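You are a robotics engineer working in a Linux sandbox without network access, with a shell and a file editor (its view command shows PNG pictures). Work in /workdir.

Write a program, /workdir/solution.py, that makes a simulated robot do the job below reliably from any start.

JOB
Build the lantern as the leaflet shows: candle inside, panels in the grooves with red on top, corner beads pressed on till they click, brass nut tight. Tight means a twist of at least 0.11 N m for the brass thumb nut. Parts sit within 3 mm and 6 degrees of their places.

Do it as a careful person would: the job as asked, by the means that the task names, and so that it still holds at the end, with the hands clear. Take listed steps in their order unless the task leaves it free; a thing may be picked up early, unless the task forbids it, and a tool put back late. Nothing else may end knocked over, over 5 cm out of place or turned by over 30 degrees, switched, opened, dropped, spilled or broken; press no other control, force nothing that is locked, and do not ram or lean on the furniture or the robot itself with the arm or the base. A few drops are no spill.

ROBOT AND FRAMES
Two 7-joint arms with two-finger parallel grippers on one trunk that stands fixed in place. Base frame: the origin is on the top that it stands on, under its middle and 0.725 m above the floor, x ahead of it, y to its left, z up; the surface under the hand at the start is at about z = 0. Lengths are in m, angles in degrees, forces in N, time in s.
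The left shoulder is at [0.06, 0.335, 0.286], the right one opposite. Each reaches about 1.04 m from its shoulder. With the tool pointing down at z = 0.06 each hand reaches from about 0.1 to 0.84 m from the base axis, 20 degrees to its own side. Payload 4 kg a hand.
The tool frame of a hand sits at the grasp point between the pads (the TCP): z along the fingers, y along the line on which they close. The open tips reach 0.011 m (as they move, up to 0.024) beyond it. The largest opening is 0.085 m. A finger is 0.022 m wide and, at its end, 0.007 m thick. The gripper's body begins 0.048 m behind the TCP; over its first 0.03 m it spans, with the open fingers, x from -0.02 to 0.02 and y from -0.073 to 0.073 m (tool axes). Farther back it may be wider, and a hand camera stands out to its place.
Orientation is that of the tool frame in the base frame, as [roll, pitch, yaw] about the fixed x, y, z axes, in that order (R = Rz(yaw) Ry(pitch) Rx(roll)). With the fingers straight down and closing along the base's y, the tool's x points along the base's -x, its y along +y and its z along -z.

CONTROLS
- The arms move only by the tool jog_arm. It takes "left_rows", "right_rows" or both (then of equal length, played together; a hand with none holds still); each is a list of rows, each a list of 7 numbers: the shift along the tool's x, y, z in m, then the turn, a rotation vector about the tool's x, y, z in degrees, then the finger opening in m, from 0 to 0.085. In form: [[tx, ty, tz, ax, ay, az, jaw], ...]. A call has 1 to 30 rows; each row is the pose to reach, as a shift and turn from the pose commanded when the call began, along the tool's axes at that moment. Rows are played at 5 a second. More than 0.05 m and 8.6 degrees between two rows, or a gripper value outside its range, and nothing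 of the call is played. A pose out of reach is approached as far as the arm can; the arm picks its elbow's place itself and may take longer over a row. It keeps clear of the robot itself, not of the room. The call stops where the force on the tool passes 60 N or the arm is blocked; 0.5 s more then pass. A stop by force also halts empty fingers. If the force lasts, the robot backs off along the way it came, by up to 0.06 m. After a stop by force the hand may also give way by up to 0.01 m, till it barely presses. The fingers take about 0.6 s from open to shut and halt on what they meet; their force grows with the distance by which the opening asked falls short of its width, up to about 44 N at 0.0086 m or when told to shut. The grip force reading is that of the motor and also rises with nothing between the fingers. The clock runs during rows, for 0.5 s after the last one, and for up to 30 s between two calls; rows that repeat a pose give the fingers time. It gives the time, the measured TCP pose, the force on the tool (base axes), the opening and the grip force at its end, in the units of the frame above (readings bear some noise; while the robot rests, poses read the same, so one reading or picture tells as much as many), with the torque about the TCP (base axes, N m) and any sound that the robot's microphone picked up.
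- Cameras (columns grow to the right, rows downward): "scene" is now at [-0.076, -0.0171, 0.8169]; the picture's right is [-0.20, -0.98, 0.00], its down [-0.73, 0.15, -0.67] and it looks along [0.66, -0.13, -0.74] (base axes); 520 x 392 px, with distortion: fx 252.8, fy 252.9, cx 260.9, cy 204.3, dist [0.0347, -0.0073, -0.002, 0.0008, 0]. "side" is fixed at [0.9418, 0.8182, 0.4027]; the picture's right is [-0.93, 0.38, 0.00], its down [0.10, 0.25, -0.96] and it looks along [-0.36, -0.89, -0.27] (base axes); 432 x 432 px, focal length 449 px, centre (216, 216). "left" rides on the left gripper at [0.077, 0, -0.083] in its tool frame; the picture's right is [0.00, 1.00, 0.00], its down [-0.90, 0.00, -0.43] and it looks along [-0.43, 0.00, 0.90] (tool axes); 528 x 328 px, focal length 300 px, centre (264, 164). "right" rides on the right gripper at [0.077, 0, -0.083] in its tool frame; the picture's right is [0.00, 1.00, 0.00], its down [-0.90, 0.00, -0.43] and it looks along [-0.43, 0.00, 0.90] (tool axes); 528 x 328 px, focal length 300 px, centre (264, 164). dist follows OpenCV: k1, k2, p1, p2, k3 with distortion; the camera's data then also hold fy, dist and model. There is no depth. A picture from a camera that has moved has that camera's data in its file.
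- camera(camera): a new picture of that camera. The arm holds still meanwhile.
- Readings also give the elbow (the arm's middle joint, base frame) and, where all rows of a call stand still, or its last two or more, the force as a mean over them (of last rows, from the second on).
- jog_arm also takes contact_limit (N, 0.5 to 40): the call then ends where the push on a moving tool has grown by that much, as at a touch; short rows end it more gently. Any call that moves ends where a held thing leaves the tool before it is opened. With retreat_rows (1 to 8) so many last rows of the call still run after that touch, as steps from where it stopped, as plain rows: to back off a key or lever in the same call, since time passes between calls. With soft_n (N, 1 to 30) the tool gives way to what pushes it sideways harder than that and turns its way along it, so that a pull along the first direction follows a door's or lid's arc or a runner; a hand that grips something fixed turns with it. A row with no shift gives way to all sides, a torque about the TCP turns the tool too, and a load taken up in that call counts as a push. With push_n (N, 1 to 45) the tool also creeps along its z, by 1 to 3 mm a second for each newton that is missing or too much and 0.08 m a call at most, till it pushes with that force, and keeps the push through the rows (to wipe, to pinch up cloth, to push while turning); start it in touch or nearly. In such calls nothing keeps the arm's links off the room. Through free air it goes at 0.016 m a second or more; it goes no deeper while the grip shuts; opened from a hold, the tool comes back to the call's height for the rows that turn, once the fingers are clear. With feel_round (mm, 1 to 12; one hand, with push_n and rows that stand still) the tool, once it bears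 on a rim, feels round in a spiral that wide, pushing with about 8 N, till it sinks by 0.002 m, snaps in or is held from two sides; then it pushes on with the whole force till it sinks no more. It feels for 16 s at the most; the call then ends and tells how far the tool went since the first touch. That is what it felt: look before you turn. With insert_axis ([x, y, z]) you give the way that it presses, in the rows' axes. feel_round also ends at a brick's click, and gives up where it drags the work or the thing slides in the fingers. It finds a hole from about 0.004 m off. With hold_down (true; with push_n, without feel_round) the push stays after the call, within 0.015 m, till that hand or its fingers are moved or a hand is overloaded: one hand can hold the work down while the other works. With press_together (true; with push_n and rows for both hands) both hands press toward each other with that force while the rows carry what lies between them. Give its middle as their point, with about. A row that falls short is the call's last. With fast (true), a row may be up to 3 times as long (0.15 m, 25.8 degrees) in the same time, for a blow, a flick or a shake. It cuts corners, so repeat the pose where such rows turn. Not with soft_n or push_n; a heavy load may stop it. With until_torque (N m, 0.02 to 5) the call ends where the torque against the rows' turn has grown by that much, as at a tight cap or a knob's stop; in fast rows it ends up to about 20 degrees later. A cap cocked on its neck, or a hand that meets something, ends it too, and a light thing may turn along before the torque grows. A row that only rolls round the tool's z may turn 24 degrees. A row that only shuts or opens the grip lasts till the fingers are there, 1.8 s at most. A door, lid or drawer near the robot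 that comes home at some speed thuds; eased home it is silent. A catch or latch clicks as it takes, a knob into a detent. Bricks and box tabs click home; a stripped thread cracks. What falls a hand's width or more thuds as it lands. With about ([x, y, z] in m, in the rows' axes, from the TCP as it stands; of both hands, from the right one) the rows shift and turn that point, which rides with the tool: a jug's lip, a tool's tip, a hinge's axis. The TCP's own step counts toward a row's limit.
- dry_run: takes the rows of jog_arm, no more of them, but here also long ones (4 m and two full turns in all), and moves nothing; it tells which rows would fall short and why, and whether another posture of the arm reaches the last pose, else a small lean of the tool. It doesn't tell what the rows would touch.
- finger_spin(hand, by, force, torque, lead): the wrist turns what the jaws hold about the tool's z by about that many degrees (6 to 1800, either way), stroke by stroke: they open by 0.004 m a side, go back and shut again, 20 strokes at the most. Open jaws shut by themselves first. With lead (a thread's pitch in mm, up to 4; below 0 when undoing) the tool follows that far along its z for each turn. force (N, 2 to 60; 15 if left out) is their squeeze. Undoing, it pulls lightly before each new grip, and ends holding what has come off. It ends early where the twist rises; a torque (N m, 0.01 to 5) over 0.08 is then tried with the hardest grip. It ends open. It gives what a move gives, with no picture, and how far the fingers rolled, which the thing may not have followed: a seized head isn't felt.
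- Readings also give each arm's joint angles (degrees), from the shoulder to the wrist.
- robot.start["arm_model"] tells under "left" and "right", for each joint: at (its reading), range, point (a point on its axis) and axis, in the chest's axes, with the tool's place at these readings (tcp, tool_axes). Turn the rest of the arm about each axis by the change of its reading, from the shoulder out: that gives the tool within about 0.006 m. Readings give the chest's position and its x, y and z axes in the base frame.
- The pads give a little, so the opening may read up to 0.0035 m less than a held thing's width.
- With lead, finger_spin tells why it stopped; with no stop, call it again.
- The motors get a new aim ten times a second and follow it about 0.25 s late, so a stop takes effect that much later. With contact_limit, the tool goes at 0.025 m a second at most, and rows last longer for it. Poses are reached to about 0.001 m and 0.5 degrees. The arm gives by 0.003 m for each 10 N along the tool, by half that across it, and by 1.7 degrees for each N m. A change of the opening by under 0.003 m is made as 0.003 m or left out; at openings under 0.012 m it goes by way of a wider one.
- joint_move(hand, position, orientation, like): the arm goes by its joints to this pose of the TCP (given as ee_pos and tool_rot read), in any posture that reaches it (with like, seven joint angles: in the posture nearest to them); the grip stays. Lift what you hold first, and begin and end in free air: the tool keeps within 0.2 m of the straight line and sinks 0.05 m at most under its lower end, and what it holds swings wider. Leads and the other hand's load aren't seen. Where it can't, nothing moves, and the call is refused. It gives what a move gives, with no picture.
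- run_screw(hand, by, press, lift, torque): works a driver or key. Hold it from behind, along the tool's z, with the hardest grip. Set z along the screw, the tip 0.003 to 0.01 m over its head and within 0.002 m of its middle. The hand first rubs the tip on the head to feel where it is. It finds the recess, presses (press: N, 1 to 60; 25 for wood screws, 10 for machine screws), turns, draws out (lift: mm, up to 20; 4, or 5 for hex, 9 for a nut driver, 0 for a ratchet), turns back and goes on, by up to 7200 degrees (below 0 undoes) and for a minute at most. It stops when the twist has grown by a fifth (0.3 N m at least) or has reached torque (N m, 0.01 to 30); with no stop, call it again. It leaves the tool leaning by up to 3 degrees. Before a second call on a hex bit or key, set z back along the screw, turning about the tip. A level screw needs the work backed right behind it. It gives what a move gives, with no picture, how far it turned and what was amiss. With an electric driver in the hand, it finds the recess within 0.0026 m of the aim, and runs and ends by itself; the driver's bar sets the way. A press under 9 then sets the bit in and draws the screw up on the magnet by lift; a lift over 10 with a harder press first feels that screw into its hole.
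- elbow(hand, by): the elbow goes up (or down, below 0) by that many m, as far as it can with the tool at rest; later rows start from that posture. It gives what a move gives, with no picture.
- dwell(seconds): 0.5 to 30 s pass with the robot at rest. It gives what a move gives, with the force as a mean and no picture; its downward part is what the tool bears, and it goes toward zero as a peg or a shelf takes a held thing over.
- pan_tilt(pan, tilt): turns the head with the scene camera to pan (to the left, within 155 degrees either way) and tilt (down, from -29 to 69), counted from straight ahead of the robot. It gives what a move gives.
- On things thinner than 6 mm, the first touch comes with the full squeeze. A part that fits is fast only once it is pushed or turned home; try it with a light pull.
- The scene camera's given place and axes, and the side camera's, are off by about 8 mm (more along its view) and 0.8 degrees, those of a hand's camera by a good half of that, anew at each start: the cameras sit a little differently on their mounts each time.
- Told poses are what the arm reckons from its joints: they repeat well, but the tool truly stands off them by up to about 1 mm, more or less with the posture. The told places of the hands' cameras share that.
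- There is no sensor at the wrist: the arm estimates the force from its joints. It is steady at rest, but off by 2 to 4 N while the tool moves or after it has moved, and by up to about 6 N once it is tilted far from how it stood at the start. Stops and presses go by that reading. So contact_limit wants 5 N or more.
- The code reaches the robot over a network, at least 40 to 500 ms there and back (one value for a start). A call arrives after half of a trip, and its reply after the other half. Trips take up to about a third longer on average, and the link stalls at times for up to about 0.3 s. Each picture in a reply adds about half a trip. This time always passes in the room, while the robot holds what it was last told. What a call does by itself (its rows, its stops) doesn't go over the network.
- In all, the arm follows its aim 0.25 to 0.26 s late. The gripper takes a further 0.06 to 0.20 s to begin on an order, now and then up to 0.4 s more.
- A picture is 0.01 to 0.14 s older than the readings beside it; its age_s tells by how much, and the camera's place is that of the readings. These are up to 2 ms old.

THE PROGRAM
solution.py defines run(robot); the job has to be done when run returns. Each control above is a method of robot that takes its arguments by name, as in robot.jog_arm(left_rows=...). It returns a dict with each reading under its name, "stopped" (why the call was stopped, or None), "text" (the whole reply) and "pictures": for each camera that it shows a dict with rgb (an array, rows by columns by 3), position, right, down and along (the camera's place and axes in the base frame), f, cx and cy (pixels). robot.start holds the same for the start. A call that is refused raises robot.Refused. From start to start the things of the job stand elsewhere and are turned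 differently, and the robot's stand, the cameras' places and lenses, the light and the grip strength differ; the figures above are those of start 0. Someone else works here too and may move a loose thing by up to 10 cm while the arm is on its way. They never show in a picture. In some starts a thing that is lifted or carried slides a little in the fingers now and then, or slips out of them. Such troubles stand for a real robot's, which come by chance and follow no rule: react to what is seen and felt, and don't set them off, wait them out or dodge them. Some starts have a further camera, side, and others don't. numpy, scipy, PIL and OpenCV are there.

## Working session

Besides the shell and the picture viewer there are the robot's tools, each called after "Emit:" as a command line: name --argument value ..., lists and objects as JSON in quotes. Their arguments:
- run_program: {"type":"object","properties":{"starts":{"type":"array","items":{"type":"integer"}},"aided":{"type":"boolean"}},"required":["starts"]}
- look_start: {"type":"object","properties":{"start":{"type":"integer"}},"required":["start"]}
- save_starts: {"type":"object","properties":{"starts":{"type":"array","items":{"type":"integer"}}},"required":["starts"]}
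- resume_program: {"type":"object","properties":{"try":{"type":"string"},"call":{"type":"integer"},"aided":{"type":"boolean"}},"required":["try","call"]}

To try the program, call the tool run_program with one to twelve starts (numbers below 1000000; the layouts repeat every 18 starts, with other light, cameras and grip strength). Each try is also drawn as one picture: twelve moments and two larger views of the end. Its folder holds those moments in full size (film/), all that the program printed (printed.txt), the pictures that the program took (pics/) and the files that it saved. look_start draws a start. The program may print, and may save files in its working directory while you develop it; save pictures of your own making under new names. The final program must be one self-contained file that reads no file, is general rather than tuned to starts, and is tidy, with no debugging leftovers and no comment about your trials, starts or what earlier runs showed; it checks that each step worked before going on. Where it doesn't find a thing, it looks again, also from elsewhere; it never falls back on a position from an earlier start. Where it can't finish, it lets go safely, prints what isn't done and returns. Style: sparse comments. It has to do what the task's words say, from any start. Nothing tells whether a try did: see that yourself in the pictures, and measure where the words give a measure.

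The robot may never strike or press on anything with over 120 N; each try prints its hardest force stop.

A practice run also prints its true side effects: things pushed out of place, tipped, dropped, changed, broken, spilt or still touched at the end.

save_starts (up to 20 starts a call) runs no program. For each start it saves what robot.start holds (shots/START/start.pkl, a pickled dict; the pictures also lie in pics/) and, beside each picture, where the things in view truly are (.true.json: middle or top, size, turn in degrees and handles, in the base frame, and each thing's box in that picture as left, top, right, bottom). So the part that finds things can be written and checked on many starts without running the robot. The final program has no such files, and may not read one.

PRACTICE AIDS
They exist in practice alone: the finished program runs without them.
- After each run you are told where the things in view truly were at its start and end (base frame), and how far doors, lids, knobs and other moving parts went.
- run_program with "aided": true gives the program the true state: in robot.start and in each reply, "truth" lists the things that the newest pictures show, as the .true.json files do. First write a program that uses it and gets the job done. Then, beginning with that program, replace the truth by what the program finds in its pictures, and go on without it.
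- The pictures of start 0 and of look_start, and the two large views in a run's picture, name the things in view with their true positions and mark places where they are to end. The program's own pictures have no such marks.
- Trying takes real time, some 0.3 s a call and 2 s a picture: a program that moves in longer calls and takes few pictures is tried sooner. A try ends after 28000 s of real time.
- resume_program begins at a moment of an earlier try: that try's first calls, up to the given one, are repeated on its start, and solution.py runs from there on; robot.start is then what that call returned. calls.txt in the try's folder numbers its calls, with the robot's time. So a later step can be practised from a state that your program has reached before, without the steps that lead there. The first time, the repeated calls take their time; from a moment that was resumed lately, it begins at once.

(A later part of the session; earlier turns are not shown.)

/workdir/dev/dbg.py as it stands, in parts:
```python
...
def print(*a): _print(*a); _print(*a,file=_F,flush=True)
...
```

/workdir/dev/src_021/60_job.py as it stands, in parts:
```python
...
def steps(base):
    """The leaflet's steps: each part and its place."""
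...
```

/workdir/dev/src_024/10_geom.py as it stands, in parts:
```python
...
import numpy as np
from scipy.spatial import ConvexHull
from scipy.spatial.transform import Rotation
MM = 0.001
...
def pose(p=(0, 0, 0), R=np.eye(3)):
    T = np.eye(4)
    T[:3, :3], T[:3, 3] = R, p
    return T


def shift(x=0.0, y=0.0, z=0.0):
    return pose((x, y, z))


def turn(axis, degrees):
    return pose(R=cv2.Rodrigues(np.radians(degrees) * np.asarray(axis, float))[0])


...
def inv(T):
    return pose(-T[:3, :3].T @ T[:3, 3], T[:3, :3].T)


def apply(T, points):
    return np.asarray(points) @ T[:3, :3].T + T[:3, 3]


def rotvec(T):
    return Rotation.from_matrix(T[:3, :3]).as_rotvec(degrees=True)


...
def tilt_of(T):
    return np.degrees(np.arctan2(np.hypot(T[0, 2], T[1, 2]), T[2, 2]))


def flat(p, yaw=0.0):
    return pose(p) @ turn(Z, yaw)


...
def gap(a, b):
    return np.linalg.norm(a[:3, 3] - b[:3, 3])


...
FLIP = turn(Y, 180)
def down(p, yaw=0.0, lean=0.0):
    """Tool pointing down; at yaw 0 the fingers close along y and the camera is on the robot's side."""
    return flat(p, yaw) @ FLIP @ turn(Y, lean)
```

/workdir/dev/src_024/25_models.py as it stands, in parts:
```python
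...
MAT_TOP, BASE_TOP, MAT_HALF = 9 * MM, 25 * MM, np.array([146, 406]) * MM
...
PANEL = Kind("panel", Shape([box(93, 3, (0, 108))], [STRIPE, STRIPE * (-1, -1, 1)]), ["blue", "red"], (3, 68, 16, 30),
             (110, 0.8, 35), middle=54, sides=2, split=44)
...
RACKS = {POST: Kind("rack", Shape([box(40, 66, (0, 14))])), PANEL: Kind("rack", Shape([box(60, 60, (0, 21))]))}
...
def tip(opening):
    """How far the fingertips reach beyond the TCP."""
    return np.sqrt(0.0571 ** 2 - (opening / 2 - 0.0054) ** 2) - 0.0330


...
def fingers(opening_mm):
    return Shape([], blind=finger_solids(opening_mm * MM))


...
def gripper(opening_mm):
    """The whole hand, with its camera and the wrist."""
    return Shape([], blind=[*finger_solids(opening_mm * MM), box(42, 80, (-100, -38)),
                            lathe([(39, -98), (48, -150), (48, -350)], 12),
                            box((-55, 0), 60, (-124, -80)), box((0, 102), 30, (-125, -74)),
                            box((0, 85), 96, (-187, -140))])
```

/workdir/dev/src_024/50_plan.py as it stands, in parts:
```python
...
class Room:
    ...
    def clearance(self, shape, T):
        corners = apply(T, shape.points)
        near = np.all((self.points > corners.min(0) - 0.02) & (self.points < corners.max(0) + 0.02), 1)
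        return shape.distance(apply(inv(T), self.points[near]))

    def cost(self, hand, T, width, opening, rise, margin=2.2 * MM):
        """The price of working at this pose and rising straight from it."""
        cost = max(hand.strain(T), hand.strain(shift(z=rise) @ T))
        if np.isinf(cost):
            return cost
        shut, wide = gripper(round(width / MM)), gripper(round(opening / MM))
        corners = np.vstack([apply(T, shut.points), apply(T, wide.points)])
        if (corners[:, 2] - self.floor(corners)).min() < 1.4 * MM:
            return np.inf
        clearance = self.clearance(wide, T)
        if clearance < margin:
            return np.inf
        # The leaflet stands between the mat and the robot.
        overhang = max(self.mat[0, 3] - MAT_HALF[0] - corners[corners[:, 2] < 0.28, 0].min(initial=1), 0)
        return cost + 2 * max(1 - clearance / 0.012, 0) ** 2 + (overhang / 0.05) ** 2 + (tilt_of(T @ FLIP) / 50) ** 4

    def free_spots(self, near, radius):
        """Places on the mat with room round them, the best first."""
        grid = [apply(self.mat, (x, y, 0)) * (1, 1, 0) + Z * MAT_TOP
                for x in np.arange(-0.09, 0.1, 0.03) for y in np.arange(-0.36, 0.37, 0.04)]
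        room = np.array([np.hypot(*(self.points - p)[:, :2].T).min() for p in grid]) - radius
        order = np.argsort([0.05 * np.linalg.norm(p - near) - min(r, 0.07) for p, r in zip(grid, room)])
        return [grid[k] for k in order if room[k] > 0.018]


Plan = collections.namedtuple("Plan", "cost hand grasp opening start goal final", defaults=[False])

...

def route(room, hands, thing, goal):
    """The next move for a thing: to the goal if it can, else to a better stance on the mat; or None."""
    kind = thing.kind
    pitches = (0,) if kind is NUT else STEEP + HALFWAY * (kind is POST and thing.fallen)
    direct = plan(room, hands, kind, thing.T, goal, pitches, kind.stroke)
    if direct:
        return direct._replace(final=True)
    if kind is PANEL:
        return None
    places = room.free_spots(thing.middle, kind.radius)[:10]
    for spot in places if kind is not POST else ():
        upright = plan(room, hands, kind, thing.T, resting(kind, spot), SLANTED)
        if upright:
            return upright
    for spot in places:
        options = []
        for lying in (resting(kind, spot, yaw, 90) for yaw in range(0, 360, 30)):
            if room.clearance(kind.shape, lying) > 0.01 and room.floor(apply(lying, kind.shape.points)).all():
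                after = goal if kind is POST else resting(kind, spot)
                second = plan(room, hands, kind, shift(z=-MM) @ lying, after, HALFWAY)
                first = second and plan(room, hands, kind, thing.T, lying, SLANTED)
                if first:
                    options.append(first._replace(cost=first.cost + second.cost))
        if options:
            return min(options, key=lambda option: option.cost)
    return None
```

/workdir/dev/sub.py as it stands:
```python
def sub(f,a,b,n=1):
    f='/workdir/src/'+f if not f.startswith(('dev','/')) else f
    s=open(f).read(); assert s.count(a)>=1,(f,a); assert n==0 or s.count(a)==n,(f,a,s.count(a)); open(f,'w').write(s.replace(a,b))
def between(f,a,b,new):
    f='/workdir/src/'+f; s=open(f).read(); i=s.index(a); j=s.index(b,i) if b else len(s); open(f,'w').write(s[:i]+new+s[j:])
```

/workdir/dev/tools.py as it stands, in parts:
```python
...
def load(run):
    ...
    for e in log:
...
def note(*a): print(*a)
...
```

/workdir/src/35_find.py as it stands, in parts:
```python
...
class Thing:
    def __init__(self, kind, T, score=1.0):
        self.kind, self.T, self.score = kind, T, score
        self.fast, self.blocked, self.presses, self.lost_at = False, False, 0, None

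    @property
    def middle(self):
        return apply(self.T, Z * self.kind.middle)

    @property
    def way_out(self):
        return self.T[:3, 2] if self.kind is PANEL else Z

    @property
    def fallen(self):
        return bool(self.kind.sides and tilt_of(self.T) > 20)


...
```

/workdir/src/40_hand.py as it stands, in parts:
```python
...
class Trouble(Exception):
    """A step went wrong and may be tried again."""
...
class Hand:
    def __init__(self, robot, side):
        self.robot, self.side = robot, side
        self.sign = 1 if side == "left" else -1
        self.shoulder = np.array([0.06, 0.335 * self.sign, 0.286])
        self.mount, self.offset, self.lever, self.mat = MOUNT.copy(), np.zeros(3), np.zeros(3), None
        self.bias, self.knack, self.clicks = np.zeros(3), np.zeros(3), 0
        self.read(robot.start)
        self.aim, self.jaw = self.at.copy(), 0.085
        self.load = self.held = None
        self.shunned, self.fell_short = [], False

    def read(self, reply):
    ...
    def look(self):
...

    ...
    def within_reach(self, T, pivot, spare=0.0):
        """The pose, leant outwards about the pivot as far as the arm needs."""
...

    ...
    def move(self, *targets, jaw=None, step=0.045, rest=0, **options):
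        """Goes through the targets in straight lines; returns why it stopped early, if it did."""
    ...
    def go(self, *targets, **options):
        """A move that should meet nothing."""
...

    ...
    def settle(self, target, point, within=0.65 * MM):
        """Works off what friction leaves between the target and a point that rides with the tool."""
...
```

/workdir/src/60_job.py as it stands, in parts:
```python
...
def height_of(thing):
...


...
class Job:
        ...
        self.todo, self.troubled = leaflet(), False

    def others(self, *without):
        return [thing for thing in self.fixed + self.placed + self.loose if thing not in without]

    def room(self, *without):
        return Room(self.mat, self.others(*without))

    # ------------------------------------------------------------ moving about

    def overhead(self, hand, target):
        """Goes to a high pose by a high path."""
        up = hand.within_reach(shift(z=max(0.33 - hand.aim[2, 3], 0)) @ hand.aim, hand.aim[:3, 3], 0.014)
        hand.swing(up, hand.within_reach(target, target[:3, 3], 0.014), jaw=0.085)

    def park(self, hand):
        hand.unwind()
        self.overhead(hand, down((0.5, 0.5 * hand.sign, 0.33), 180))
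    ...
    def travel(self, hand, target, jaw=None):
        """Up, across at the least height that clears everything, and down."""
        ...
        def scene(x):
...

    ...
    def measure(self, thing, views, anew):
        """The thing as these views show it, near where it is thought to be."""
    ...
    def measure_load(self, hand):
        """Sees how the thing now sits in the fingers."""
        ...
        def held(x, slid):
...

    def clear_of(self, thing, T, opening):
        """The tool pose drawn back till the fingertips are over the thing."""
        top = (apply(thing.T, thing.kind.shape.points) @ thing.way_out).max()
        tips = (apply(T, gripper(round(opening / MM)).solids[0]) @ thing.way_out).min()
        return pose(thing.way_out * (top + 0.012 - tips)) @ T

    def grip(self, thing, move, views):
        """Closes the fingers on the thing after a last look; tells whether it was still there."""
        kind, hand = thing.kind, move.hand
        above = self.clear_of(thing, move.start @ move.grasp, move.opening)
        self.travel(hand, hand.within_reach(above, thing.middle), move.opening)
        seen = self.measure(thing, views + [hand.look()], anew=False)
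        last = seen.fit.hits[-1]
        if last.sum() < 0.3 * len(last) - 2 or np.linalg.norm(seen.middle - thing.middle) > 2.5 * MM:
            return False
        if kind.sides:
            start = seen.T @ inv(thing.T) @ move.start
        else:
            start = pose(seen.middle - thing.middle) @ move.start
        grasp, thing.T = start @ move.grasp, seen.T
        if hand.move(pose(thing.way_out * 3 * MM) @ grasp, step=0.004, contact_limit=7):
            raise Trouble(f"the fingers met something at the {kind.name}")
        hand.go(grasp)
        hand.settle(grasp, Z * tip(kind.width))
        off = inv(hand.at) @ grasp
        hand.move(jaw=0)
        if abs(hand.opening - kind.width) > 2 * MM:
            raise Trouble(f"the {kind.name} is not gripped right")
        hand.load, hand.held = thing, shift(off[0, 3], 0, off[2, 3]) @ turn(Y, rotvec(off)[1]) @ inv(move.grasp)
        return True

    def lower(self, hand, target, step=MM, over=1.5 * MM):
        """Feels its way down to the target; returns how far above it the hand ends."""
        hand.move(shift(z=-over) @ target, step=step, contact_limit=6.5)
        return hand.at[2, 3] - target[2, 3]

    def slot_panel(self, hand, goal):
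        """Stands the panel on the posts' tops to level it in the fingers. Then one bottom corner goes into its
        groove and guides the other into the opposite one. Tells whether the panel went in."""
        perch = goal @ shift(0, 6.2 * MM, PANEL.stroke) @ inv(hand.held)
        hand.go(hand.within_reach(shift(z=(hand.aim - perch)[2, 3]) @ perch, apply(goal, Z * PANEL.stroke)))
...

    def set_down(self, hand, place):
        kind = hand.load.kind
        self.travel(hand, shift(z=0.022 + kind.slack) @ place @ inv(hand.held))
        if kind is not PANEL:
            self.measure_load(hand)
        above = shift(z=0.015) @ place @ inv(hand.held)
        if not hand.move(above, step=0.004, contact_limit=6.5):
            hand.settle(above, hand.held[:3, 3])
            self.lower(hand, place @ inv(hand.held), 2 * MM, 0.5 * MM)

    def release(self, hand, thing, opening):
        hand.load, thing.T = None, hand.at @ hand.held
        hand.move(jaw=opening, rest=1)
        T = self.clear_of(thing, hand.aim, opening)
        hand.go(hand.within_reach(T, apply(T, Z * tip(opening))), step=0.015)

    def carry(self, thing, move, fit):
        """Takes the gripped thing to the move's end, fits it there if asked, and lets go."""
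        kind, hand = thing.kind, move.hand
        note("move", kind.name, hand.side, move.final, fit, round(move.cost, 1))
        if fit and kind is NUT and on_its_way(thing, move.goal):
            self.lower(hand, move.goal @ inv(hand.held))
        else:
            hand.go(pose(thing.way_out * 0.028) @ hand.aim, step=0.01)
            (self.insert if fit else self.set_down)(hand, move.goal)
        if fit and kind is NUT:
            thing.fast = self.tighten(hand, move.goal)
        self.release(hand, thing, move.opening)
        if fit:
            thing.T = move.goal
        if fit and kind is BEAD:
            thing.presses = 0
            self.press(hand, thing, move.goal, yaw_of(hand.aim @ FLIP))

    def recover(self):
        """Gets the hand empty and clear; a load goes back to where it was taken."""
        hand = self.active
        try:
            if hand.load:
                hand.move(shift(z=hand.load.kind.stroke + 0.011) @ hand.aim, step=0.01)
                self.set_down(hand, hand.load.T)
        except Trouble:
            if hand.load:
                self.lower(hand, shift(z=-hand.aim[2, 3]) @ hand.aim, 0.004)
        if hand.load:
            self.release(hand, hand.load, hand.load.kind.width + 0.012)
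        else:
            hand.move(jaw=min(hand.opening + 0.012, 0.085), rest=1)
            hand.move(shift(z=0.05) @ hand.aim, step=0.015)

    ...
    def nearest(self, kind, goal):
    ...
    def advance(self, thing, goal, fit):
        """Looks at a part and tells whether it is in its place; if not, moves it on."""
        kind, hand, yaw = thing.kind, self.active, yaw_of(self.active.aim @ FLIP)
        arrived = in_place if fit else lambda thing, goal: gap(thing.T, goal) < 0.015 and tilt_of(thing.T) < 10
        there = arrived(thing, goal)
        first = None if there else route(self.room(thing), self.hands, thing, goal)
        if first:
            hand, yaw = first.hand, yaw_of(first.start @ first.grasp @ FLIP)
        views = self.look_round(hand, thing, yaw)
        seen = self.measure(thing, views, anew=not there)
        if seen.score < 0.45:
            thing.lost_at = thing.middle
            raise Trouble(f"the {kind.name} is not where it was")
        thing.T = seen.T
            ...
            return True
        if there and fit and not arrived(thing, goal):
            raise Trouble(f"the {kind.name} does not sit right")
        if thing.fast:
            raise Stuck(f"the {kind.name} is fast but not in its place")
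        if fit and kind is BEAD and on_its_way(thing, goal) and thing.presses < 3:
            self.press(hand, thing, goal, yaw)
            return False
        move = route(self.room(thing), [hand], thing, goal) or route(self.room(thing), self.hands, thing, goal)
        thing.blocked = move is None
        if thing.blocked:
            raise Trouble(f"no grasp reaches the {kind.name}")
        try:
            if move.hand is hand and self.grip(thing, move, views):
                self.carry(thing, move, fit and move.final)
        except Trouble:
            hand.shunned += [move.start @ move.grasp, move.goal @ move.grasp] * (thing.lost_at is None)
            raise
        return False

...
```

View /workdir/v/a.png

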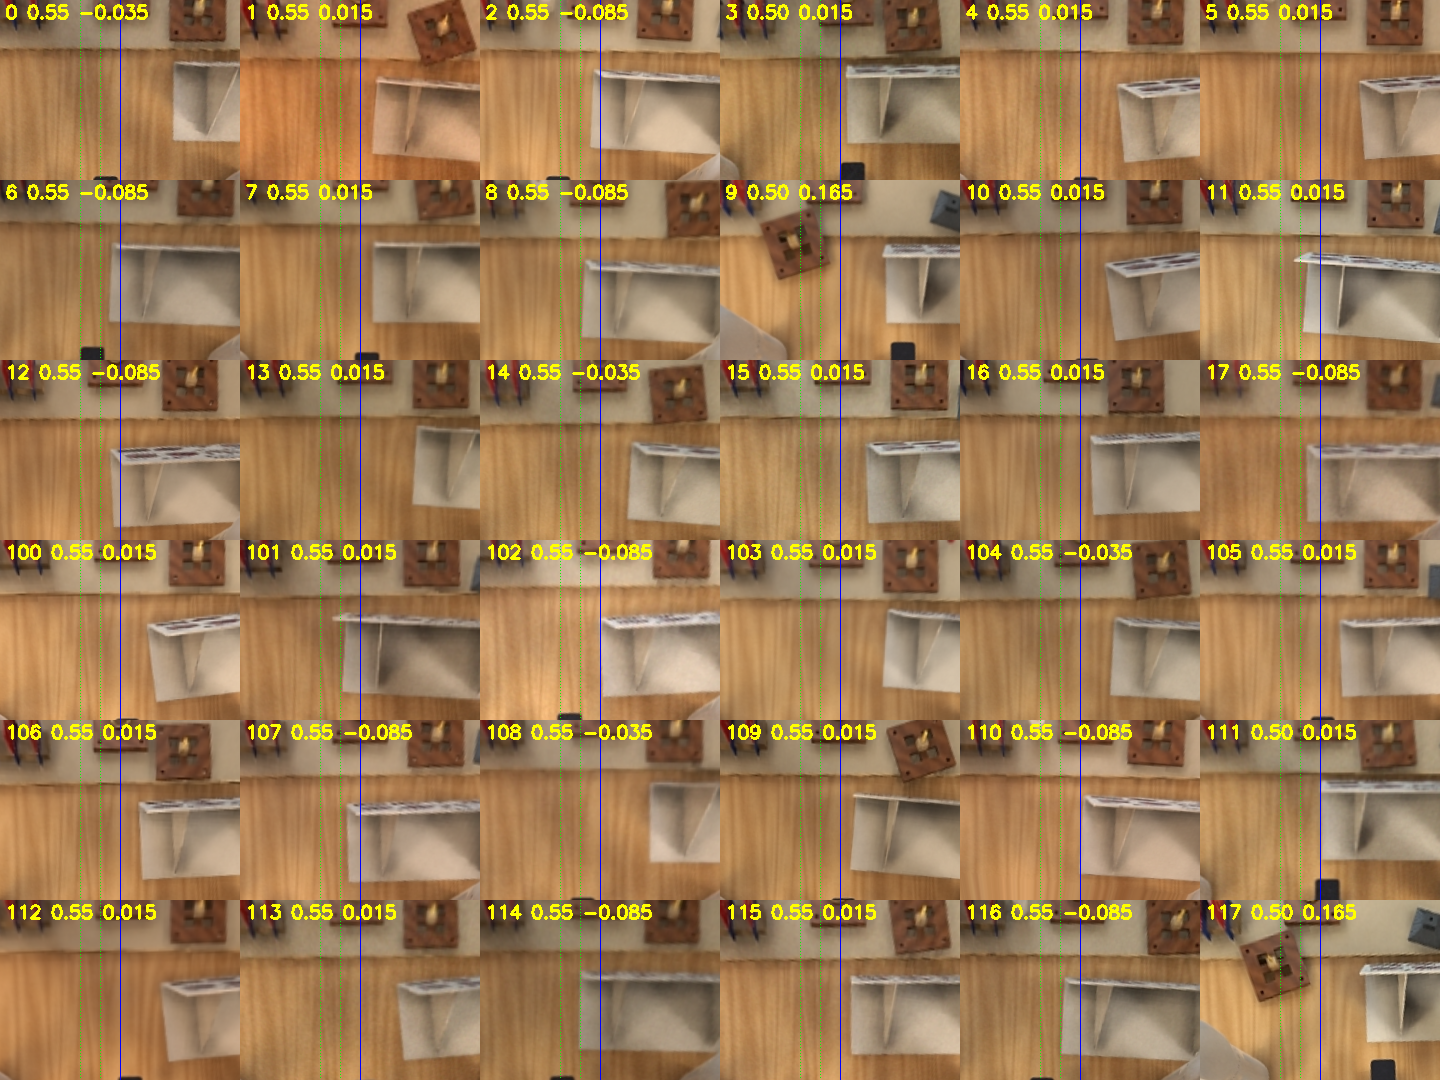

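```bash
cd /workdir/dev && python3 - <<'E'
from sub import *
sub('10_geom.py','from scipy.spatial import ConvexHull','from scipy.spatial import ConvexHull, cKDTree')
between('35_find.py','''    @property
    def way_out(self):''','''    @property
    def fallen''','''    def way_out(self, tool):
        return -tool[:3, 2] if self.kind is PANEL and self.fallen else Z

''')
between('50_plan.py','        # The leaflet stands','    def free_spots','''        # The leaflet stands between the mat and the robot, on the right.
        low = corners[(corners[:, 2] < 0.28) & (corners[:, 1] < self.mat[1, 3] + 0.06)]
        overhang, lean = max(self.mat[0, 3] - MAT_HALF[0] - low[:, 0].min(initial=1), 0), tilt_of(T @ FLIP)
        if overhang > 0.03 and lean > 30:
            return np.inf
        return cost + 2 * max(1 - clearance / 0.012, 0) ** 2 + (overhang / 0.05) ** 2 + (lean / 50) ** 4

    def way_to_edge(self, start):
        """The roomiest way for a lying panel's middle to where the panel juts over the mat's near edge."""
        cells = np.stack(np.meshgrid(np.arange(-0.124, 0.2, 0.008), np.arange(-0.44, 0.44, 0.008), indexing="ij"), -1)
        grid = cells + self.mat[:2, 3]
        toll = 1 + (np.maximum(0.07 - cKDTree(self.points[:, :2]).query(grid)[0], 0) / 0.008) ** 3
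        left = np.where((cells[..., 0] < -0.12) & (cells[..., 1] > 0.115), toll, 1e9)
        for _ in range(150):
            left = np.minimum(left, cv2.erode(left, np.ones((3, 3))) + toll)
        way = [start[:2]]
        while len(way) < 150 and (len(way) < 2 or left[cell] > toll[cell]):
            near = np.linalg.norm(grid - way[-1], axis=2) < 0.012
            cell = np.unravel_index(np.where(near, left, np.inf).argmin(), left.shape)
            way.append(grid[cell])
        return np.array(way)

''')
sub('50_plan.py','''Plan = collections.namedtuple("Plan", "cost hand grasp opening start goal final", defaults=[False])''',
'''Plan = collections.namedtuple("Plan", "cost hand grasp opening start goal final scoop", defaults=[False, ()])''')
sub('50_plan.py','''def route(room, hands, thing, goal):''','''def panel_holds(T, opening):
    """Ways to take a fallen panel by its rim: price, grasp, the tool's pose as it shuts and its poses before that.

    To scoop, the lower fingertip goes under an edge and raises it till the panel is in line with the fingers."""
    for angle, aside, roll in itertools.product(range(0, 360, 45), (0, -15, 15, -30, 30), (0, 180)):
        reach = {0: 0.054, 90: 0.0465}.get(angle % 180, 0.06)
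        rim = T @ shift(z=PANEL.middle) @ turn(Y, angle) @ shift(aside * MM, 0, reach)
        rim, facing = rim @ turn(Z, 180 * (rim[2, 1] < 0)), FLIP @ turn(Z, roll)
        shut = facing @ shift(z=-tip(PANEL.width))
        for depth in (36, 22, 12) if reach < 0.06 or not aside else ():
            tool = rim @ shift(z=-depth * MM) @ shut
            yield abs(aside) / 30 + (36 - depth) / 12, inv(T) @ tool, tool, ()
        for lift, sink in itertools.product((20, 32, 45, 55), (6, 4, 2.4)) if reach < 0.06 else ():
            inward = sink / np.tan(np.radians(lift)) + 2.5
            scoop = [rim @ shift(0, -(1.5 + sink) * MM, out * MM) @ turn(X, -lift) @ shift(0, opening / 2, tip(opening)) @ facing
                     for out in (8 - inward, -inward)]
            tool = rim @ shift(z=-2 * reach) @ turn(X, -lift) @ shift(0, 0.01, 2 * reach - 0.014) @ shut
            yield abs(aside) / 30 + 6 - sink / 2 + lift / 30, inv(T) @ rim @ shift(z=-0.01) @ shut, tool, scoop


def plan_to_rack(room, hands, T, slots, opening=0.02):
    """The best way to stand a fallen panel in the rack, with its red end as near the top as may be; or None."""
    stances = [(20 * abs(quarters), slot @ flat(Z * (0.0465 if quarters % 2 else 0.054), yaw) @ turn(Y, 90 * quarters)
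                @ shift(z=-PANEL.middle)) for slot in slots for quarters in (0, -1, 1, 2) for yaw in (0, 180)]
    options = []
    for (price, grasp, tool, scoop), hand in itertools.product(panel_holds(T, opening), hands):
        if tool[2, 2] < -0.5:
            first = scoop[0] if scoop else tool
            for P in (*scoop[::-1], tool, first @ shift(z=-0.03)):
                price += room.cost(hand, P, PANEL.width, opening, 0) / 2 if price < np.inf else 0
            options += [Plan(price + extra + room.cost(hand, goal @ grasp, PANEL.width, opening, 0.04), hand, grasp, opening,
                             tool @ inv(grasp), goal, scoop=scoop)
                        for extra, goal in stances if price < np.inf and (goal @ grasp)[2, 2] < -0.5]
    return min((option for option in options if option.cost < np.inf), key=lambda option: option.cost, default=None)


def route(room, hands, thing, goal, slots):''')
sub('50_plan.py','''    if kind is PANEL:
        return None
''','''    if kind is PANEL:
        return plan_to_rack(room, hands, thing.T, slots) if thing.fallen else None
''')
E
cat p2.py scenes.py | head -70
```

```text
from scenes import *
def pitch(p): return np.degrees(np.arctan2(-p.grasp[0,2],-p.grasp[2,2]))
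rng=np.random.default_rng(int(sys.argv[1]))
for s in map(int,sys.argv[2:]):
  for n in range(4):
    job=scene(s); steps=job.todo
    for st in steps[:1+n]:
        t=job.nearest(st.kind,job.base@st.place); job.loose.remove(t); t.T=job.base@st.place; job.placed.append(t)
    G=job.base@steps[1+n].place; t=job.nearest(POST,G); room=job.room(t); o=[]
    while len(o)<3:
        t.T=shift(z=-MM)@resting(POST,job.base[:3,3]*(1,1,0)+(rng.uniform(-.13,.17),rng.uniform(-.15,.3),MAT_TOP),rng.uniform(0,360),90)
        if room.clearance(POST.shape,t.T)<0: continue
        t0=time.time(); q=f"({(t.middle-job.base[:3,3])[0]*1e3:.0f},{(t.middle-job.base[:3,3])[1]*1e3:.0f} y{np.degrees(np.arctan2(t.T[1,2],t.T[0,2])):.0f})"
        for i in range(3):
            p=route(room,job.hands,t,G)
            if not p: q+=' FAIL'; break
            q+=f" {p.hand.side[0]}{p.cost:.0f}p{pitch(p):.0f}h{apply(p.grasp,Z*.02)[2]*1e3:.0f}"; t.T=shift(z=-MM)@p.goal
            if p.final: break
        o.append(q+f" {time.time()-t0:.0f}s")
    print(s%18,n,' | '.join(o),flush=True)
from tools import *
from truth import *
import time
class RB: start=pickle.load(open('/workdir/shots/0/start.pkl','rb'))
def scene(s):
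    f='/workdir/dev/scenes.pkl'; C=pickle.load(open(f,'rb')) if os.path.exists(f) else {}
    if s not in C:
        M=pickle.load(open('/workdir/dev/mounts.pkl','rb'))
        H,V=load(survey(s)); B,th=true_things(s,globals())
        for h in H: H[h].mat=mat_colour([v for v in V if v.side==h]); H[h].mount=M[s,h]
        C[s]=(B,[(k.name,match(V,k,T[:3,3],.02,[0,MAT_TOP]).T if t>3 else T) for k,T,t in th]); pickle.dump(C,open(f,'wb'))
    B,th=C[s]; job=Job(RB); job.mat=job.base=B; job.loose=[Thing(KINDS[n],T) for n,T in th]
    job.fixed=[Thing(BASE,B)]+[Thing(RACKS[t.kind],flat((*t.T[:2,3],MAT_TOP))) for t in job.loose if t.kind in RACKS]
    return job
```

```bash
cd /workdir/dev && python3 - <<'E'
from sub import *
sub('50_plan.py','''def route(room, hands, thing, goal, slots):''','''def plan_drag(room, hands, thing):
    """The hand, and its poses, that can pull a lying panel furthest towards the mat's near edge."""
    way = np.pad(room.way_to_edge(thing.middle) - thing.middle[:2], ((0, 0), (0, 1)))
    way = np.vstack([way[:-2:3], way[-1]])
    options = []
    for (x, z), hand, yaw in itertools.product(((0, 0), (25, 0), (-25, 0), (0, 30), (0, -30)), hands, range(0, 360, 30)):
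        spot = apply(thing.T, (x * MM, 0, PANEL.middle + z * MM)) + 2 * MM * Z
        poses = [hand.within_reach(down(p + Z * tip(0), yaw), p) for p in spot + way]
        costs = list(itertools.takewhile(np.isfinite, (room.cost(hand, T, 0, 0, 0.03) for T in poses)))
        options.append((max(costs, default=0) + np.hypot(x, z) / 10 - 2 * len(costs), hand, poses[:len(costs)]))
    return min(options, key=lambda option: option[0])[1:]


def route(room, hands, thing, goal, slots):''')
sub('60_job.py','''    # ------------------------------------------------------------ moving about
''','''    def route(self, thing, goal, hands):
        slots = [rack.T for rack in self.fixed if rack.kind is RACKS[PANEL]
                 and all(other is thing or np.hypot(*(other.middle - rack.middle)[:2]) > 0.03 for other in self.loose)]
        return route(self.room(thing), hands, thing, goal, slots)

    # ------------------------------------------------------------ moving about
''')
sub('60_job.py','route(self.room(thing), self.hands, thing, goal)','self.route(thing, goal, self.hands)',2)
sub('60_job.py','route(self.room(thing), [hand], thing, goal)','self.route(thing, goal, [hand])')
between('60_job.py','    def clear_of(','    def lower(','''    def clear_of(self, thing, T, opening):
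        """The tool pose drawn back till the fingertips are clear of the thing."""
        way = thing.way_out(T)
        top = (apply(thing.T, thing.kind.shape.points) @ way).max()
        tips = (apply(T, gripper(round(opening / MM)).solids[0]) @ way).min()
        return pose(way * (top + 0.012 - tips)) @ T

    def grip(self, thing, move, views):
        """Closes the fingers on the thing after a last look; tells whether it was still there."""
        kind, hand, way = thing.kind, move.hand, [*move.scoop, move.start @ move.grasp]
        self.travel(hand, hand.within_reach(self.clear_of(thing, way[0], move.opening), thing.middle), move.opening)
        seen = self.measure(thing, views + [hand.look()], anew=False)
        last = seen.fit.hits[-1]
        if last.sum() < 0.3 * len(last) - 2 or np.linalg.norm(seen.middle - thing.middle) > 2.5 * MM:
            return False
        change = seen.T @ inv(thing.T) if kind.sides else pose(seen.middle - thing.middle)
        (first, *rest), thing.T = [change @ T for T in way], seen.T
        if hand.move(pose(thing.way_out(first) * 3 * MM) @ first, step=0.004, contact_limit=7):
            raise Trouble(f"the fingers met something at the {kind.name}")
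        hand.go(first)
        hand.settle(first, Z * tip(kind.width))
        if rest:
            hand.go(*rest, step=0.004, contact_limit=10)
        off = inv(hand.at) @ hand.aim
        hand.move(jaw=0)
        if abs(hand.opening - kind.width) > 2 * MM:
            raise Trouble(f"the {kind.name} is not gripped right")
        hand.load, hand.held = thing, shift(off[0, 3], 0, off[2, 3]) @ turn(Y, rotvec(off)[1]) @ inv(move.grasp)
        return True

    def drag(self, thing):
        """Presses lightly on a lying panel and pulls it towards the mat's edge, where a finger gets under it."""
        hand, poses = plan_drag(self.room(thing), self.hands, thing)
        if len(poses) < 2:
            raise Trouble("no grasp reaches the panel")
        self.travel(hand, shift(z=0.02 + 0.001 * tilt_of(thing.T @ turn(X, 90)) % 1) @ poses[0], 0)
        rise = shift(z=self.lower(hand, poses[0], 1.5 * MM, 0.005) - 2 * MM)
        hand.move(*(rise @ T for T in poses), step=0.005, contact_limit=16)
        thing.T = shift(*(hand.at - poses[0])[:2, 3]) @ thing.T
        hand.go(shift(z=0.03) @ hand.aim, step=0.01)

''')
sub('60_job.py',"0.02 + 0.001 * tilt_of(thing.T @ turn(X, 90)) % 1","0.012 + height_of(thing)[1] - thing.middle[2]")
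between('60_job.py','    def set_down(','    def release(','''    def set_down(self, hand, place):
        kind = hand.load.kind
        self.travel(hand, shift(z=0.022 + kind.slack) @ place @ inv(hand.held))
        if kind is PANEL:
            return self.rack_panel(hand, place @ inv(hand.held))
        self.measure_load(hand)
        above = shift(z=0.015) @ place @ inv(hand.held)
        if not hand.move(above, step=0.004, contact_limit=6.5):
            hand.settle(above, hand.held[:3, 3])
            self.lower(hand, place @ inv(hand.held), 2 * MM, 0.5 * MM)

    def rack_panel(self, hand, target):
        """Feels to either side for the slot, till the panel sinks deeper than the rack's top lets it."""
        top, height = None, 0.05
        for aside in (0, 1, -1, 2, -2, 3, -3, 0.5, -0.5, 1.5, -1.5):
            above = shift(z=height) @ target @ shift(y=aside * MM)
            hand.go(shift(z=above[2, 3] - hand.aim[2, 3]) @ hand.aim, above, step=0.005)
            hand.settle(above, hand.held[:3, 3], 0.4 * MM)
            left = self.lower(hand, target @ shift(y=aside * MM), 2 * MM, 0.008)
            note("left", "rack", aside, left * 1e3)
            if left < (top or 0.024) - 0.012:
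                return
            top, height = left, left + 0.004

''')
sub('60_job.py','''            hand.go(pose(thing.way_out * 0.028) @ hand.aim, step=0.01)
''','''            hand.refuge = move.goal if thing.fallen and kind is PANEL and not fit else thing.T
            hand.go(pose(thing.way_out(hand.aim) * 0.028) @ hand.aim, step=0.01)
''')
sub('60_job.py','self.set_down(hand, hand.load.T)','self.set_down(hand, hand.refuge)')
sub('40_hand.py','self.load = self.held = None','self.load = self.held = self.refuge = None')
sub('60_job.py','''        thing.blocked = move is None
        if thing.blocked:
            raise Trouble(f"no grasp reaches the {kind.name}")
''','''        thing.blocked = move is None
        if thing.blocked and kind is PANEL and thing.fallen:
            self.drag(thing)
            thing.blocked = False
            return False
        if thing.blocked:
            raise Trouble(f"no grasp reaches the {kind.name}")
''')
E
cat > p3.py <<'E'
from scenes import *
def desc(p,t):
    g=p.grasp; ang=np.degrees(np.arctan2(-g[0,2],-g[2,2])); 
    return f"{p.hand.side[0]}{p.cost:.0f}{'S' if p.scoop else 'g'}{ang:.0f}/t{tilt_of(p.start@g@FLIP):.0f}>k{tilt_of(p.goal)/90:.0f}t{tilt_of(p.goal@g@FLIP):.0f}"
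rng=np.random.default_rng(int(sys.argv[1]))
def settle_flat(room,T):
    return T
for s in map(int,sys.argv[2:]):
  for n in (0,2):
    job=scene(s); steps=job.todo
    for st in steps[:5+n]:
        t=job.nearest(st.kind,job.base@st.place); job.loose.remove(t); t.T=job.base@st.place; job.placed.append(t)
    G=job.base@steps[5+n].place; t=job.nearest(PANEL,G); room=job.room(t); o=[]
    for it in range(5000):
        if len(o)>=3: break
        c=job.base[:3,3]*(1,1,0)+(rng.uniform(-.13,.13),rng.uniform(-.2,.25),MAT_TOP+1.5*MM)
        t.T=flat(c,rng.uniform(0,360))@turn(X,90)@shift(z=-.054)
        if room.clearance(PANEL.shape,t.T)<0 or cKDTree(room.points[:,:2]).query(c[:2])[0]<.04: continue
        t0=time.time(); q=f"({(t.middle-job.base[:3,3])[0]*1e3:.0f},{(t.middle-job.base[:3,3])[1]*1e3:.0f} y{np.degrees(np.arctan2(t.T[1,2],t.T[0,2])):.0f})"
        for i in range(6):
            p=job.route(t,G,job.hands)
            if not p:
                h,P=plan_drag(room,job.hands,t)
                if len(P)<2 or gap(P[0],P[-1])<.005: q+=' FAIL'; break
                t.T=shift(*(P[-1]-P[0])[:2,3])@t.T; q+=f" D{h.side[0]}{len(P)}({(t.middle-job.base[:3,3])[0]*1e3:.0f},{(t.middle-job.base[:3,3])[1]*1e3:.0f})"; continue
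            if p.final: q+=' ok'; break
            q+=' '+desc(p,t); t.T=p.goal
        o.append(q+f" {time.time()-t0:.0f}s")
    print(s%18,n,job.base[:2,3].round(2),'\n   '+'\n   '.join(o),flush=True)
E
python3 -c "
import pickle; print(sorted(pickle.load(open('scenes.pkl','rb'))))"; timeout 500 python3 p3.py 0 0 2 3
```

```text
[18, 19, 20, 21, 22, 23, 24, 25, 26, 27, 28, 29, 30, 31, 32, 33, 34, 35]Traceback (most recent call last):
  File "/workdir/dev/p3.py", line 10, in <module>
    job=scene(s); steps=job.todo
  File "/workdir/dev/scenes.py", line 9, in scene
    H,V=load(survey(s)); B,th=true_things(s,globals())
             ~~~~~~^^^
  File "/workdir/dev/truth.py", line 7, in survey
    def survey(s): return glob.glob(f'/workdir/runs/00[89]_start{s}/log.pkl')[0]
                          ~~~~~~~~~~~~~~~~~~~~~~~~~~~~~~~~~~~~~~~~~~~~~~~~~~~^^^
IndexError: list index out of range
```

```bash
cd /workdir/dev && nproc; timeout 500 python3 p3.py 0 18 20 21
```

```text
2
0 0 [ 0.55 -0.04] 
   (125,108 y144) Dl11(-124,120) r7S-0/t35>k0t0 ok 1s
   (117,7 y-177) Dl15(-124,120) r8S-0/t35>k0t0 ok 1s
   (112,-148 y172) Dr14(92,112) Dl10(-124,120) r7S-0/t35>k0t0 ok 2s
0 2 [ 0.55 -0.04] 
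   (-119,129 y131) r8S-0/t35>k0t0 ok 0s
   (-127,-36 y-62) Dl8(-124,120) r48S180/t35>k2t0 r22g-135/t45>k1t45 l20g-90/t0>k1t0 l20g-90/t0>k1t0 l20g-90/t0>k1t0 2s
   (123,27 y-179) Dl14(-124,120) r7S-0/t35>k0t0 ok 1s
2 0 [ 0.55 -0.08] 
   (113,108 y-153) Dl11(-124,120) r28S-90/t35>k1t0 r2g-45/t45>k0t45 ok 1s
   (-110,48 y-21) Dr4(-124,120) r47S180/t35>k2t0 r22g-135/t45>k1t45 l20g-90/t0>k1t0 l20g-90/t0>k1t0 l20g-90/t0>k1t0 2s
   (-127,17 y-24) Dr5(-124,120) r47S180/t35>k2t0 r22g-135/t45>k1t45 l20g-90/t0>k1t0 l20g-90/t0>k1t0 l20g-90/t0>k1t0 2s
2 2 [ 0.55 -0.08] 
   (25,125 y-37) Dr7(-124,120) r47S180/t35>k2t0 r22g-135/t45>k1t45 l20g-90/t0>k1t0 l20g-90/t0>k1t0 l20g-90/t0>k1t0 3s
   (-128,125 y154) r7S-0/t35>k0t0 ok 0s
   (-100,101 y-88) Dl2(-124,120) r28S-90/t35>k1t0 r2g-45/t45>k0t45 ok 1s
3 0 [0.5  0.01] 
   (122,-168 y-169) r29S90/t35>k1t0 l20g90/t0>k1t0 l20g90/t0>k1t0 l20g90/t0>k1t0 l20g90/t0>k1t0 l20g90/t0>k1t0 3s
   (117,-186 y-66) r10S-0/t35>k0t0 ok 0s
   (-123,100 y-11) r48S180/t35>k2t0 r22g-135/t45>k1t45 l20g-90/t0>k1t0 l20g-90/t0>k1t0 l20g-90/t0>k1t0 l20g-90/t0>k1t0 2s
3 2 [0.5  0.01] 
   (-126,-33 y30) Dr7(-124,120) r29S90/t35>k1t0 l20g90/t0>k1t0 l20g90/t0>k1t0 l20g90/t0>k1t0 l20g90/t0>k1t0 3s
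   (89,-198 y150) Dl15(87,109) Dr10(-123,121) r8S-0/t35>k0t0 ok 2s
   (-130,84 y18) r30S90/t35>k1t0 l20g90/t0>k1t0 l20g90/t0>k1t0 l20g90/t0>k1t0 l20g90/t0>k1t0 l20g90/t0>k1t0 3s
```

```bash
cd /workdir/dev && cat > p4.py <<'E'
exec(open('p3.py').read().split('rng=')[0])
for s in map(int,sys.argv[1:]):
  for n in (0,2):
    job=scene(s); steps=job.todo
    for st in steps[:5+n]:
        t=job.nearest(st.kind,job.base@st.place); job.loose.remove(t); t.T=job.base@st.place; job.placed.append(t)
    G=job.base@steps[5+n].place; t=job.nearest(PANEL,G); room=job.room(t)
    racks=sorted([r.T for r in job.fixed if r.kind is RACKS[PANEL]],key=lambda T:T[1,3])[:n+1]
    for S in racks:
        o=[]
        for q in (-1,1,2):
            t.T=S@shift(z=.0465 if q%2 else .054)@turn(Y,90*q)@shift(z=-.054)
            p=job.route(t,G,job.hands); o.append(f"{q}:{desc(p,t) if p else None}")
        print(s%18,n,S[:2,3].round(2),o,flush=True)
E
python3 p4.py 18 20 21 22 27
```

```text
0 0 [0.5  0.16] ['-1:r2g45/t45>k0t45', '1:l20g-90/t0>k1t0', '2:r22g135/t45>k1t45']
0 2 [0.5  0.16] ['-1:r2g45/t45>k0t45', '1:l20g-90/t0>k1t0', '2:r22g135/t45>k1t45']
0 2 [0.5  0.22] ['-1:r2g45/t45>k0t45', '1:l20g-90/t0>k1t0', '2:r22g135/t45>k1t45']
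0 2 [0.5  0.28] ['-1:r2g45/t45>k0t45', '1:l20g-90/t0>k1t0', '2:r22g135/t45>k1t45']
2 0 [0.5  0.11] ['-1:r2g45/t45>k0t45', '1:l20g-90/t0>k1t0', '2:r22g135/t45>k1t45']
2 2 [0.5  0.11] ['-1:r2g45/t45>k0t45', '1:l20g-90/t0>k1t0', '2:r22g135/t45>k1t45']
2 2 [0.5  0.17] ['-1:r2g45/t45>k0t45', '1:l20g-90/t0>k1t0', '2:r22g135/t45>k1t45']
2 2 [0.5  0.23] ['-1:r2g45/t45>k0t45', '1:l20g-90/t0>k1t0', '2:r22g135/t45>k1t45']
3 0 [0.44 0.21] ['-1:r2g45/t45>k0t45', '1:l20g-90/t0>k1t0', '2:r22g135/t45>k1t45']
3 2 [0.44 0.21] ['-1:r2g45/t45>k0t45', '1:l20g-90/t0>k1t0', '2:r22g135/t45>k1t45']
3 2 [0.44 0.27] ['-1:r2g45/t45>k0t45', '1:l20g-90/t0>k1t0', '2:r22g135/t45>k1t45']
3 2 [0.44 0.33] ['-1:r2g45/t45>k0t45', '1:l20g-90/t0>k1t0', '2:r22g135/t45>k1t45']
4 0 [0.5  0.21] ['-1:r2g45/t45>k0t45', '1:l20g-90/t0>k1t0', '2:r22g135/t45>k1t45']
4 2 [0.5  0.21] ['-1:r2g45/t45>k0t45', '1:l20g-90/t0>k1t0', '2:r22g135/t45>k1t45']
4 2 [0.5  0.27] ['-1:r2g45/t45>k0t45', '1:l20g-90/t0>k1t0', '2:r22g135/t45>k1t45']
4 2 [0.5  0.33] ['-1:r2g45/t45>k0t45', '1:l20g-90/t0>k1t0', '2:r22g135/t45>k1t45']
9 0 [0.44 0.36] ['-1:l20g90/t0>k1t0', '1:l20g-90/t0>k1t0', '2:l40g180/t0>k2t0']
9 2 [0.44 0.36] ['-1:l20g90/t0>k1t0', '1:l20g-90/t0>k1t0', '2:l40g180/t0>k2t0']
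9 2 [0.44 0.42] ['-1:l20g90/t0>k1t0', '1:l20g-90/t0>k1t0', '2:l40g180/t0>k2t0']
9 2 [0.44 0.48] ['-1:l20g90/t0>k1t0', '1:l20g-90/t0>k1t0', '2:l40g180/t0>k2t0']
```

```bash
cd /workdir/dev && python3 - <<'E'
from sub import *
sub('50_plan.py','''    stances = [(20 * abs(quarters), slot @ flat(Z * (0.0465 if quarters % 2 else 0.054), yaw) @ turn(Y, 90 * quarters)
                @ shift(z=-PANEL.middle)) for slot in slots for quarters in (0, -1, 1, 2) for yaw in (0, 180)]
''','''    # A panel whose red end points at the robot is the easier to turn up.
    stances = [(price, slot @ shift(z=height) @ turn(Y, angle) @ turn(Z, spin) @ shift(z=-PANEL.middle))
               for angle, height, price in ((0, 0.054, 0), (-90, 0.0465, 15), (90, 0.0465, 30), (180, 0.054, 45))
               for slot in slots for spin in (0, 180)]
''')
E
python3 p4.py 18 20 21 22 27;  timeout 500 python3 p3.py 1 22 21
```

```text
0 0 [0.5  0.16] ['-1:r2g45/t45>k0t45', '1:r16g-90/t0>k1t0', '2:r32g135/t45>k1t45']
0 2 [0.5  0.16] ['-1:r2g45/t45>k0t45', '1:r16g-90/t0>k1t0', '2:r32g135/t45>k1t45']
0 2 [0.5  0.22] ['-1:r2g45/t45>k0t45', '1:r17g-90/t0>k1t0', '2:r32g135/t45>k1t45']
0 2 [0.5  0.28] ['-1:r2g45/t45>k0t45', '1:l30g-90/t0>k1t0', '2:r32g135/t45>k1t45']
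2 0 [0.5  0.11] ['-1:r2g45/t45>k0t45', '1:r16g-90/t0>k1t0', '2:r32g135/t45>k1t45']
2 2 [0.5  0.11] ['-1:r2g45/t45>k0t45', '1:r16g-90/t0>k1t0', '2:r32g135/t45>k1t45']
2 2 [0.5  0.17] ['-1:r2g45/t45>k0t45', '1:r16g-90/t0>k1t0', '2:r32g135/t45>k1t45']
2 2 [0.5  0.23] ['-1:r2g45/t45>k0t45', '1:r17g-90/t0>k1t0', '2:r32g135/t45>k1t45']
3 0 [0.44 0.21] ['-1:r2g45/t45>k0t45', '1:r16g-90/t0>k1t0', '2:r32g135/t45>k1t45']
3 2 [0.44 0.21] ['-1:r2g45/t45>k0t45', '1:r16g-90/t0>k1t0', '2:r32g135/t45>k1t45']
3 2 [0.44 0.27] ['-1:r2g45/t45>k0t45', '1:l30g-90/t0>k1t0', '2:r32g135/t45>k1t45']
3 2 [0.44 0.33] ['-1:r2g45/t45>k0t45', '1:l30g-90/t0>k1t0', '2:r32g135/t45>k1t45']
4 0 [0.5  0.21] ['-1:r2g45/t45>k0t45', '1:l30g-90/t0>k1t0', '2:r32g135/t45>k1t45']
4 2 [0.5  0.21] ['-1:r2g45/t45>k0t45', '1:l30g-90/t0>k1t0', '2:r32g135/t45>k1t45']
4 2 [0.5  0.27] ['-1:r2g45/t45>k0t45', '1:l30g-90/t0>k1t0', '2:r32g135/t45>k1t45']
4 2 [0.5  0.33] ['-1:r2g45/t45>k0t45', '1:l30g-90/t0>k1t0', '2:r32g135/t45>k1t45']
9 0 [0.44 0.36] ['-1:l15g90/t0>k1t0', '1:l30g-90/t0>k1t0', '2:l45g180/t0>k2t0']
9 2 [0.44 0.36] ['-1:l15g90/t0>k1t0', '1:l30g-90/t0>k1t0', '2:l45g180/t0>k2t0']
9 2 [0.44 0.42] ['-1:l15g90/t0>k1t0', '1:l30g-90/t0>k1t0', '2:l45g180/t0>k2t0']
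9 2 [0.44 0.48] ['-1:l15g90/t0>k1t0', '1:l30g-90/t0>k1t0', '2:l45g180/t0>k2t0']
4 0 [0.55 0.01] 
   (-123,139 y104) r25S90/t35>k1t0 r2g45/t45>k0t45 ok 0s
   (-120,38 y75) Dr4(-124,120) r25S90/t35>k1t0 r2g45/t45>k0t45 ok 1s
   (121,-132 y84) Dr13(112,109) Dl11(-124,120) r25S90/t35>k1t0 r2g45/t45>k0t45 ok 2s
4 2 [0.55 0.01] 
   (-124,103 y-119) Dl2(-124,120) r24S-90/t45>k1t0 r2g-45/t45>k0t45 ok 1s
   (86,-172 y-153) Dr18(27,119) Dl7(-124,120) FAIL 2s
   (90,-144 y174) Dr4(108,-72) Dl4(140,-0) l24S-90/t35>k1t0 r2g-45/t45>k0t45 ok 2s
3 0 [0.5  0.01] 
   (105,-192 y19) Dl16(54,110) Dr8(-124,120) FAIL 2s
   (85,-172 y-57) Dl14(94,110) Dl10(-124,120) r54S180/t35>k2t0 r32g-135/t45>k1t45 r16g-90/t0>k1t0 r2g-45/t45>k0t45 3s
   (116,92 y121) Dl11(-124,120) r10S-0/t35>k0t0 ok 1s
3 2 [0.5  0.01] 
   (87,-177 y-152) Dr23(-124,120) r25S-90/t35>k1t0 r2g-45/t45>k0t45 ok 2s
   (-88,124 y52) Dr3(-124,120) r23S90/t35>k1t0 r2g45/t45>k0t45 ok 1s
   (28,128 y-43) Dl7(-124,120) r53S180/t35>k2t0 r32g-135/t45>k1t45 l30g-90/t0>k1t0 l30g-90/t0>k1t0 l30g-90/t0>k1t0 2s
```

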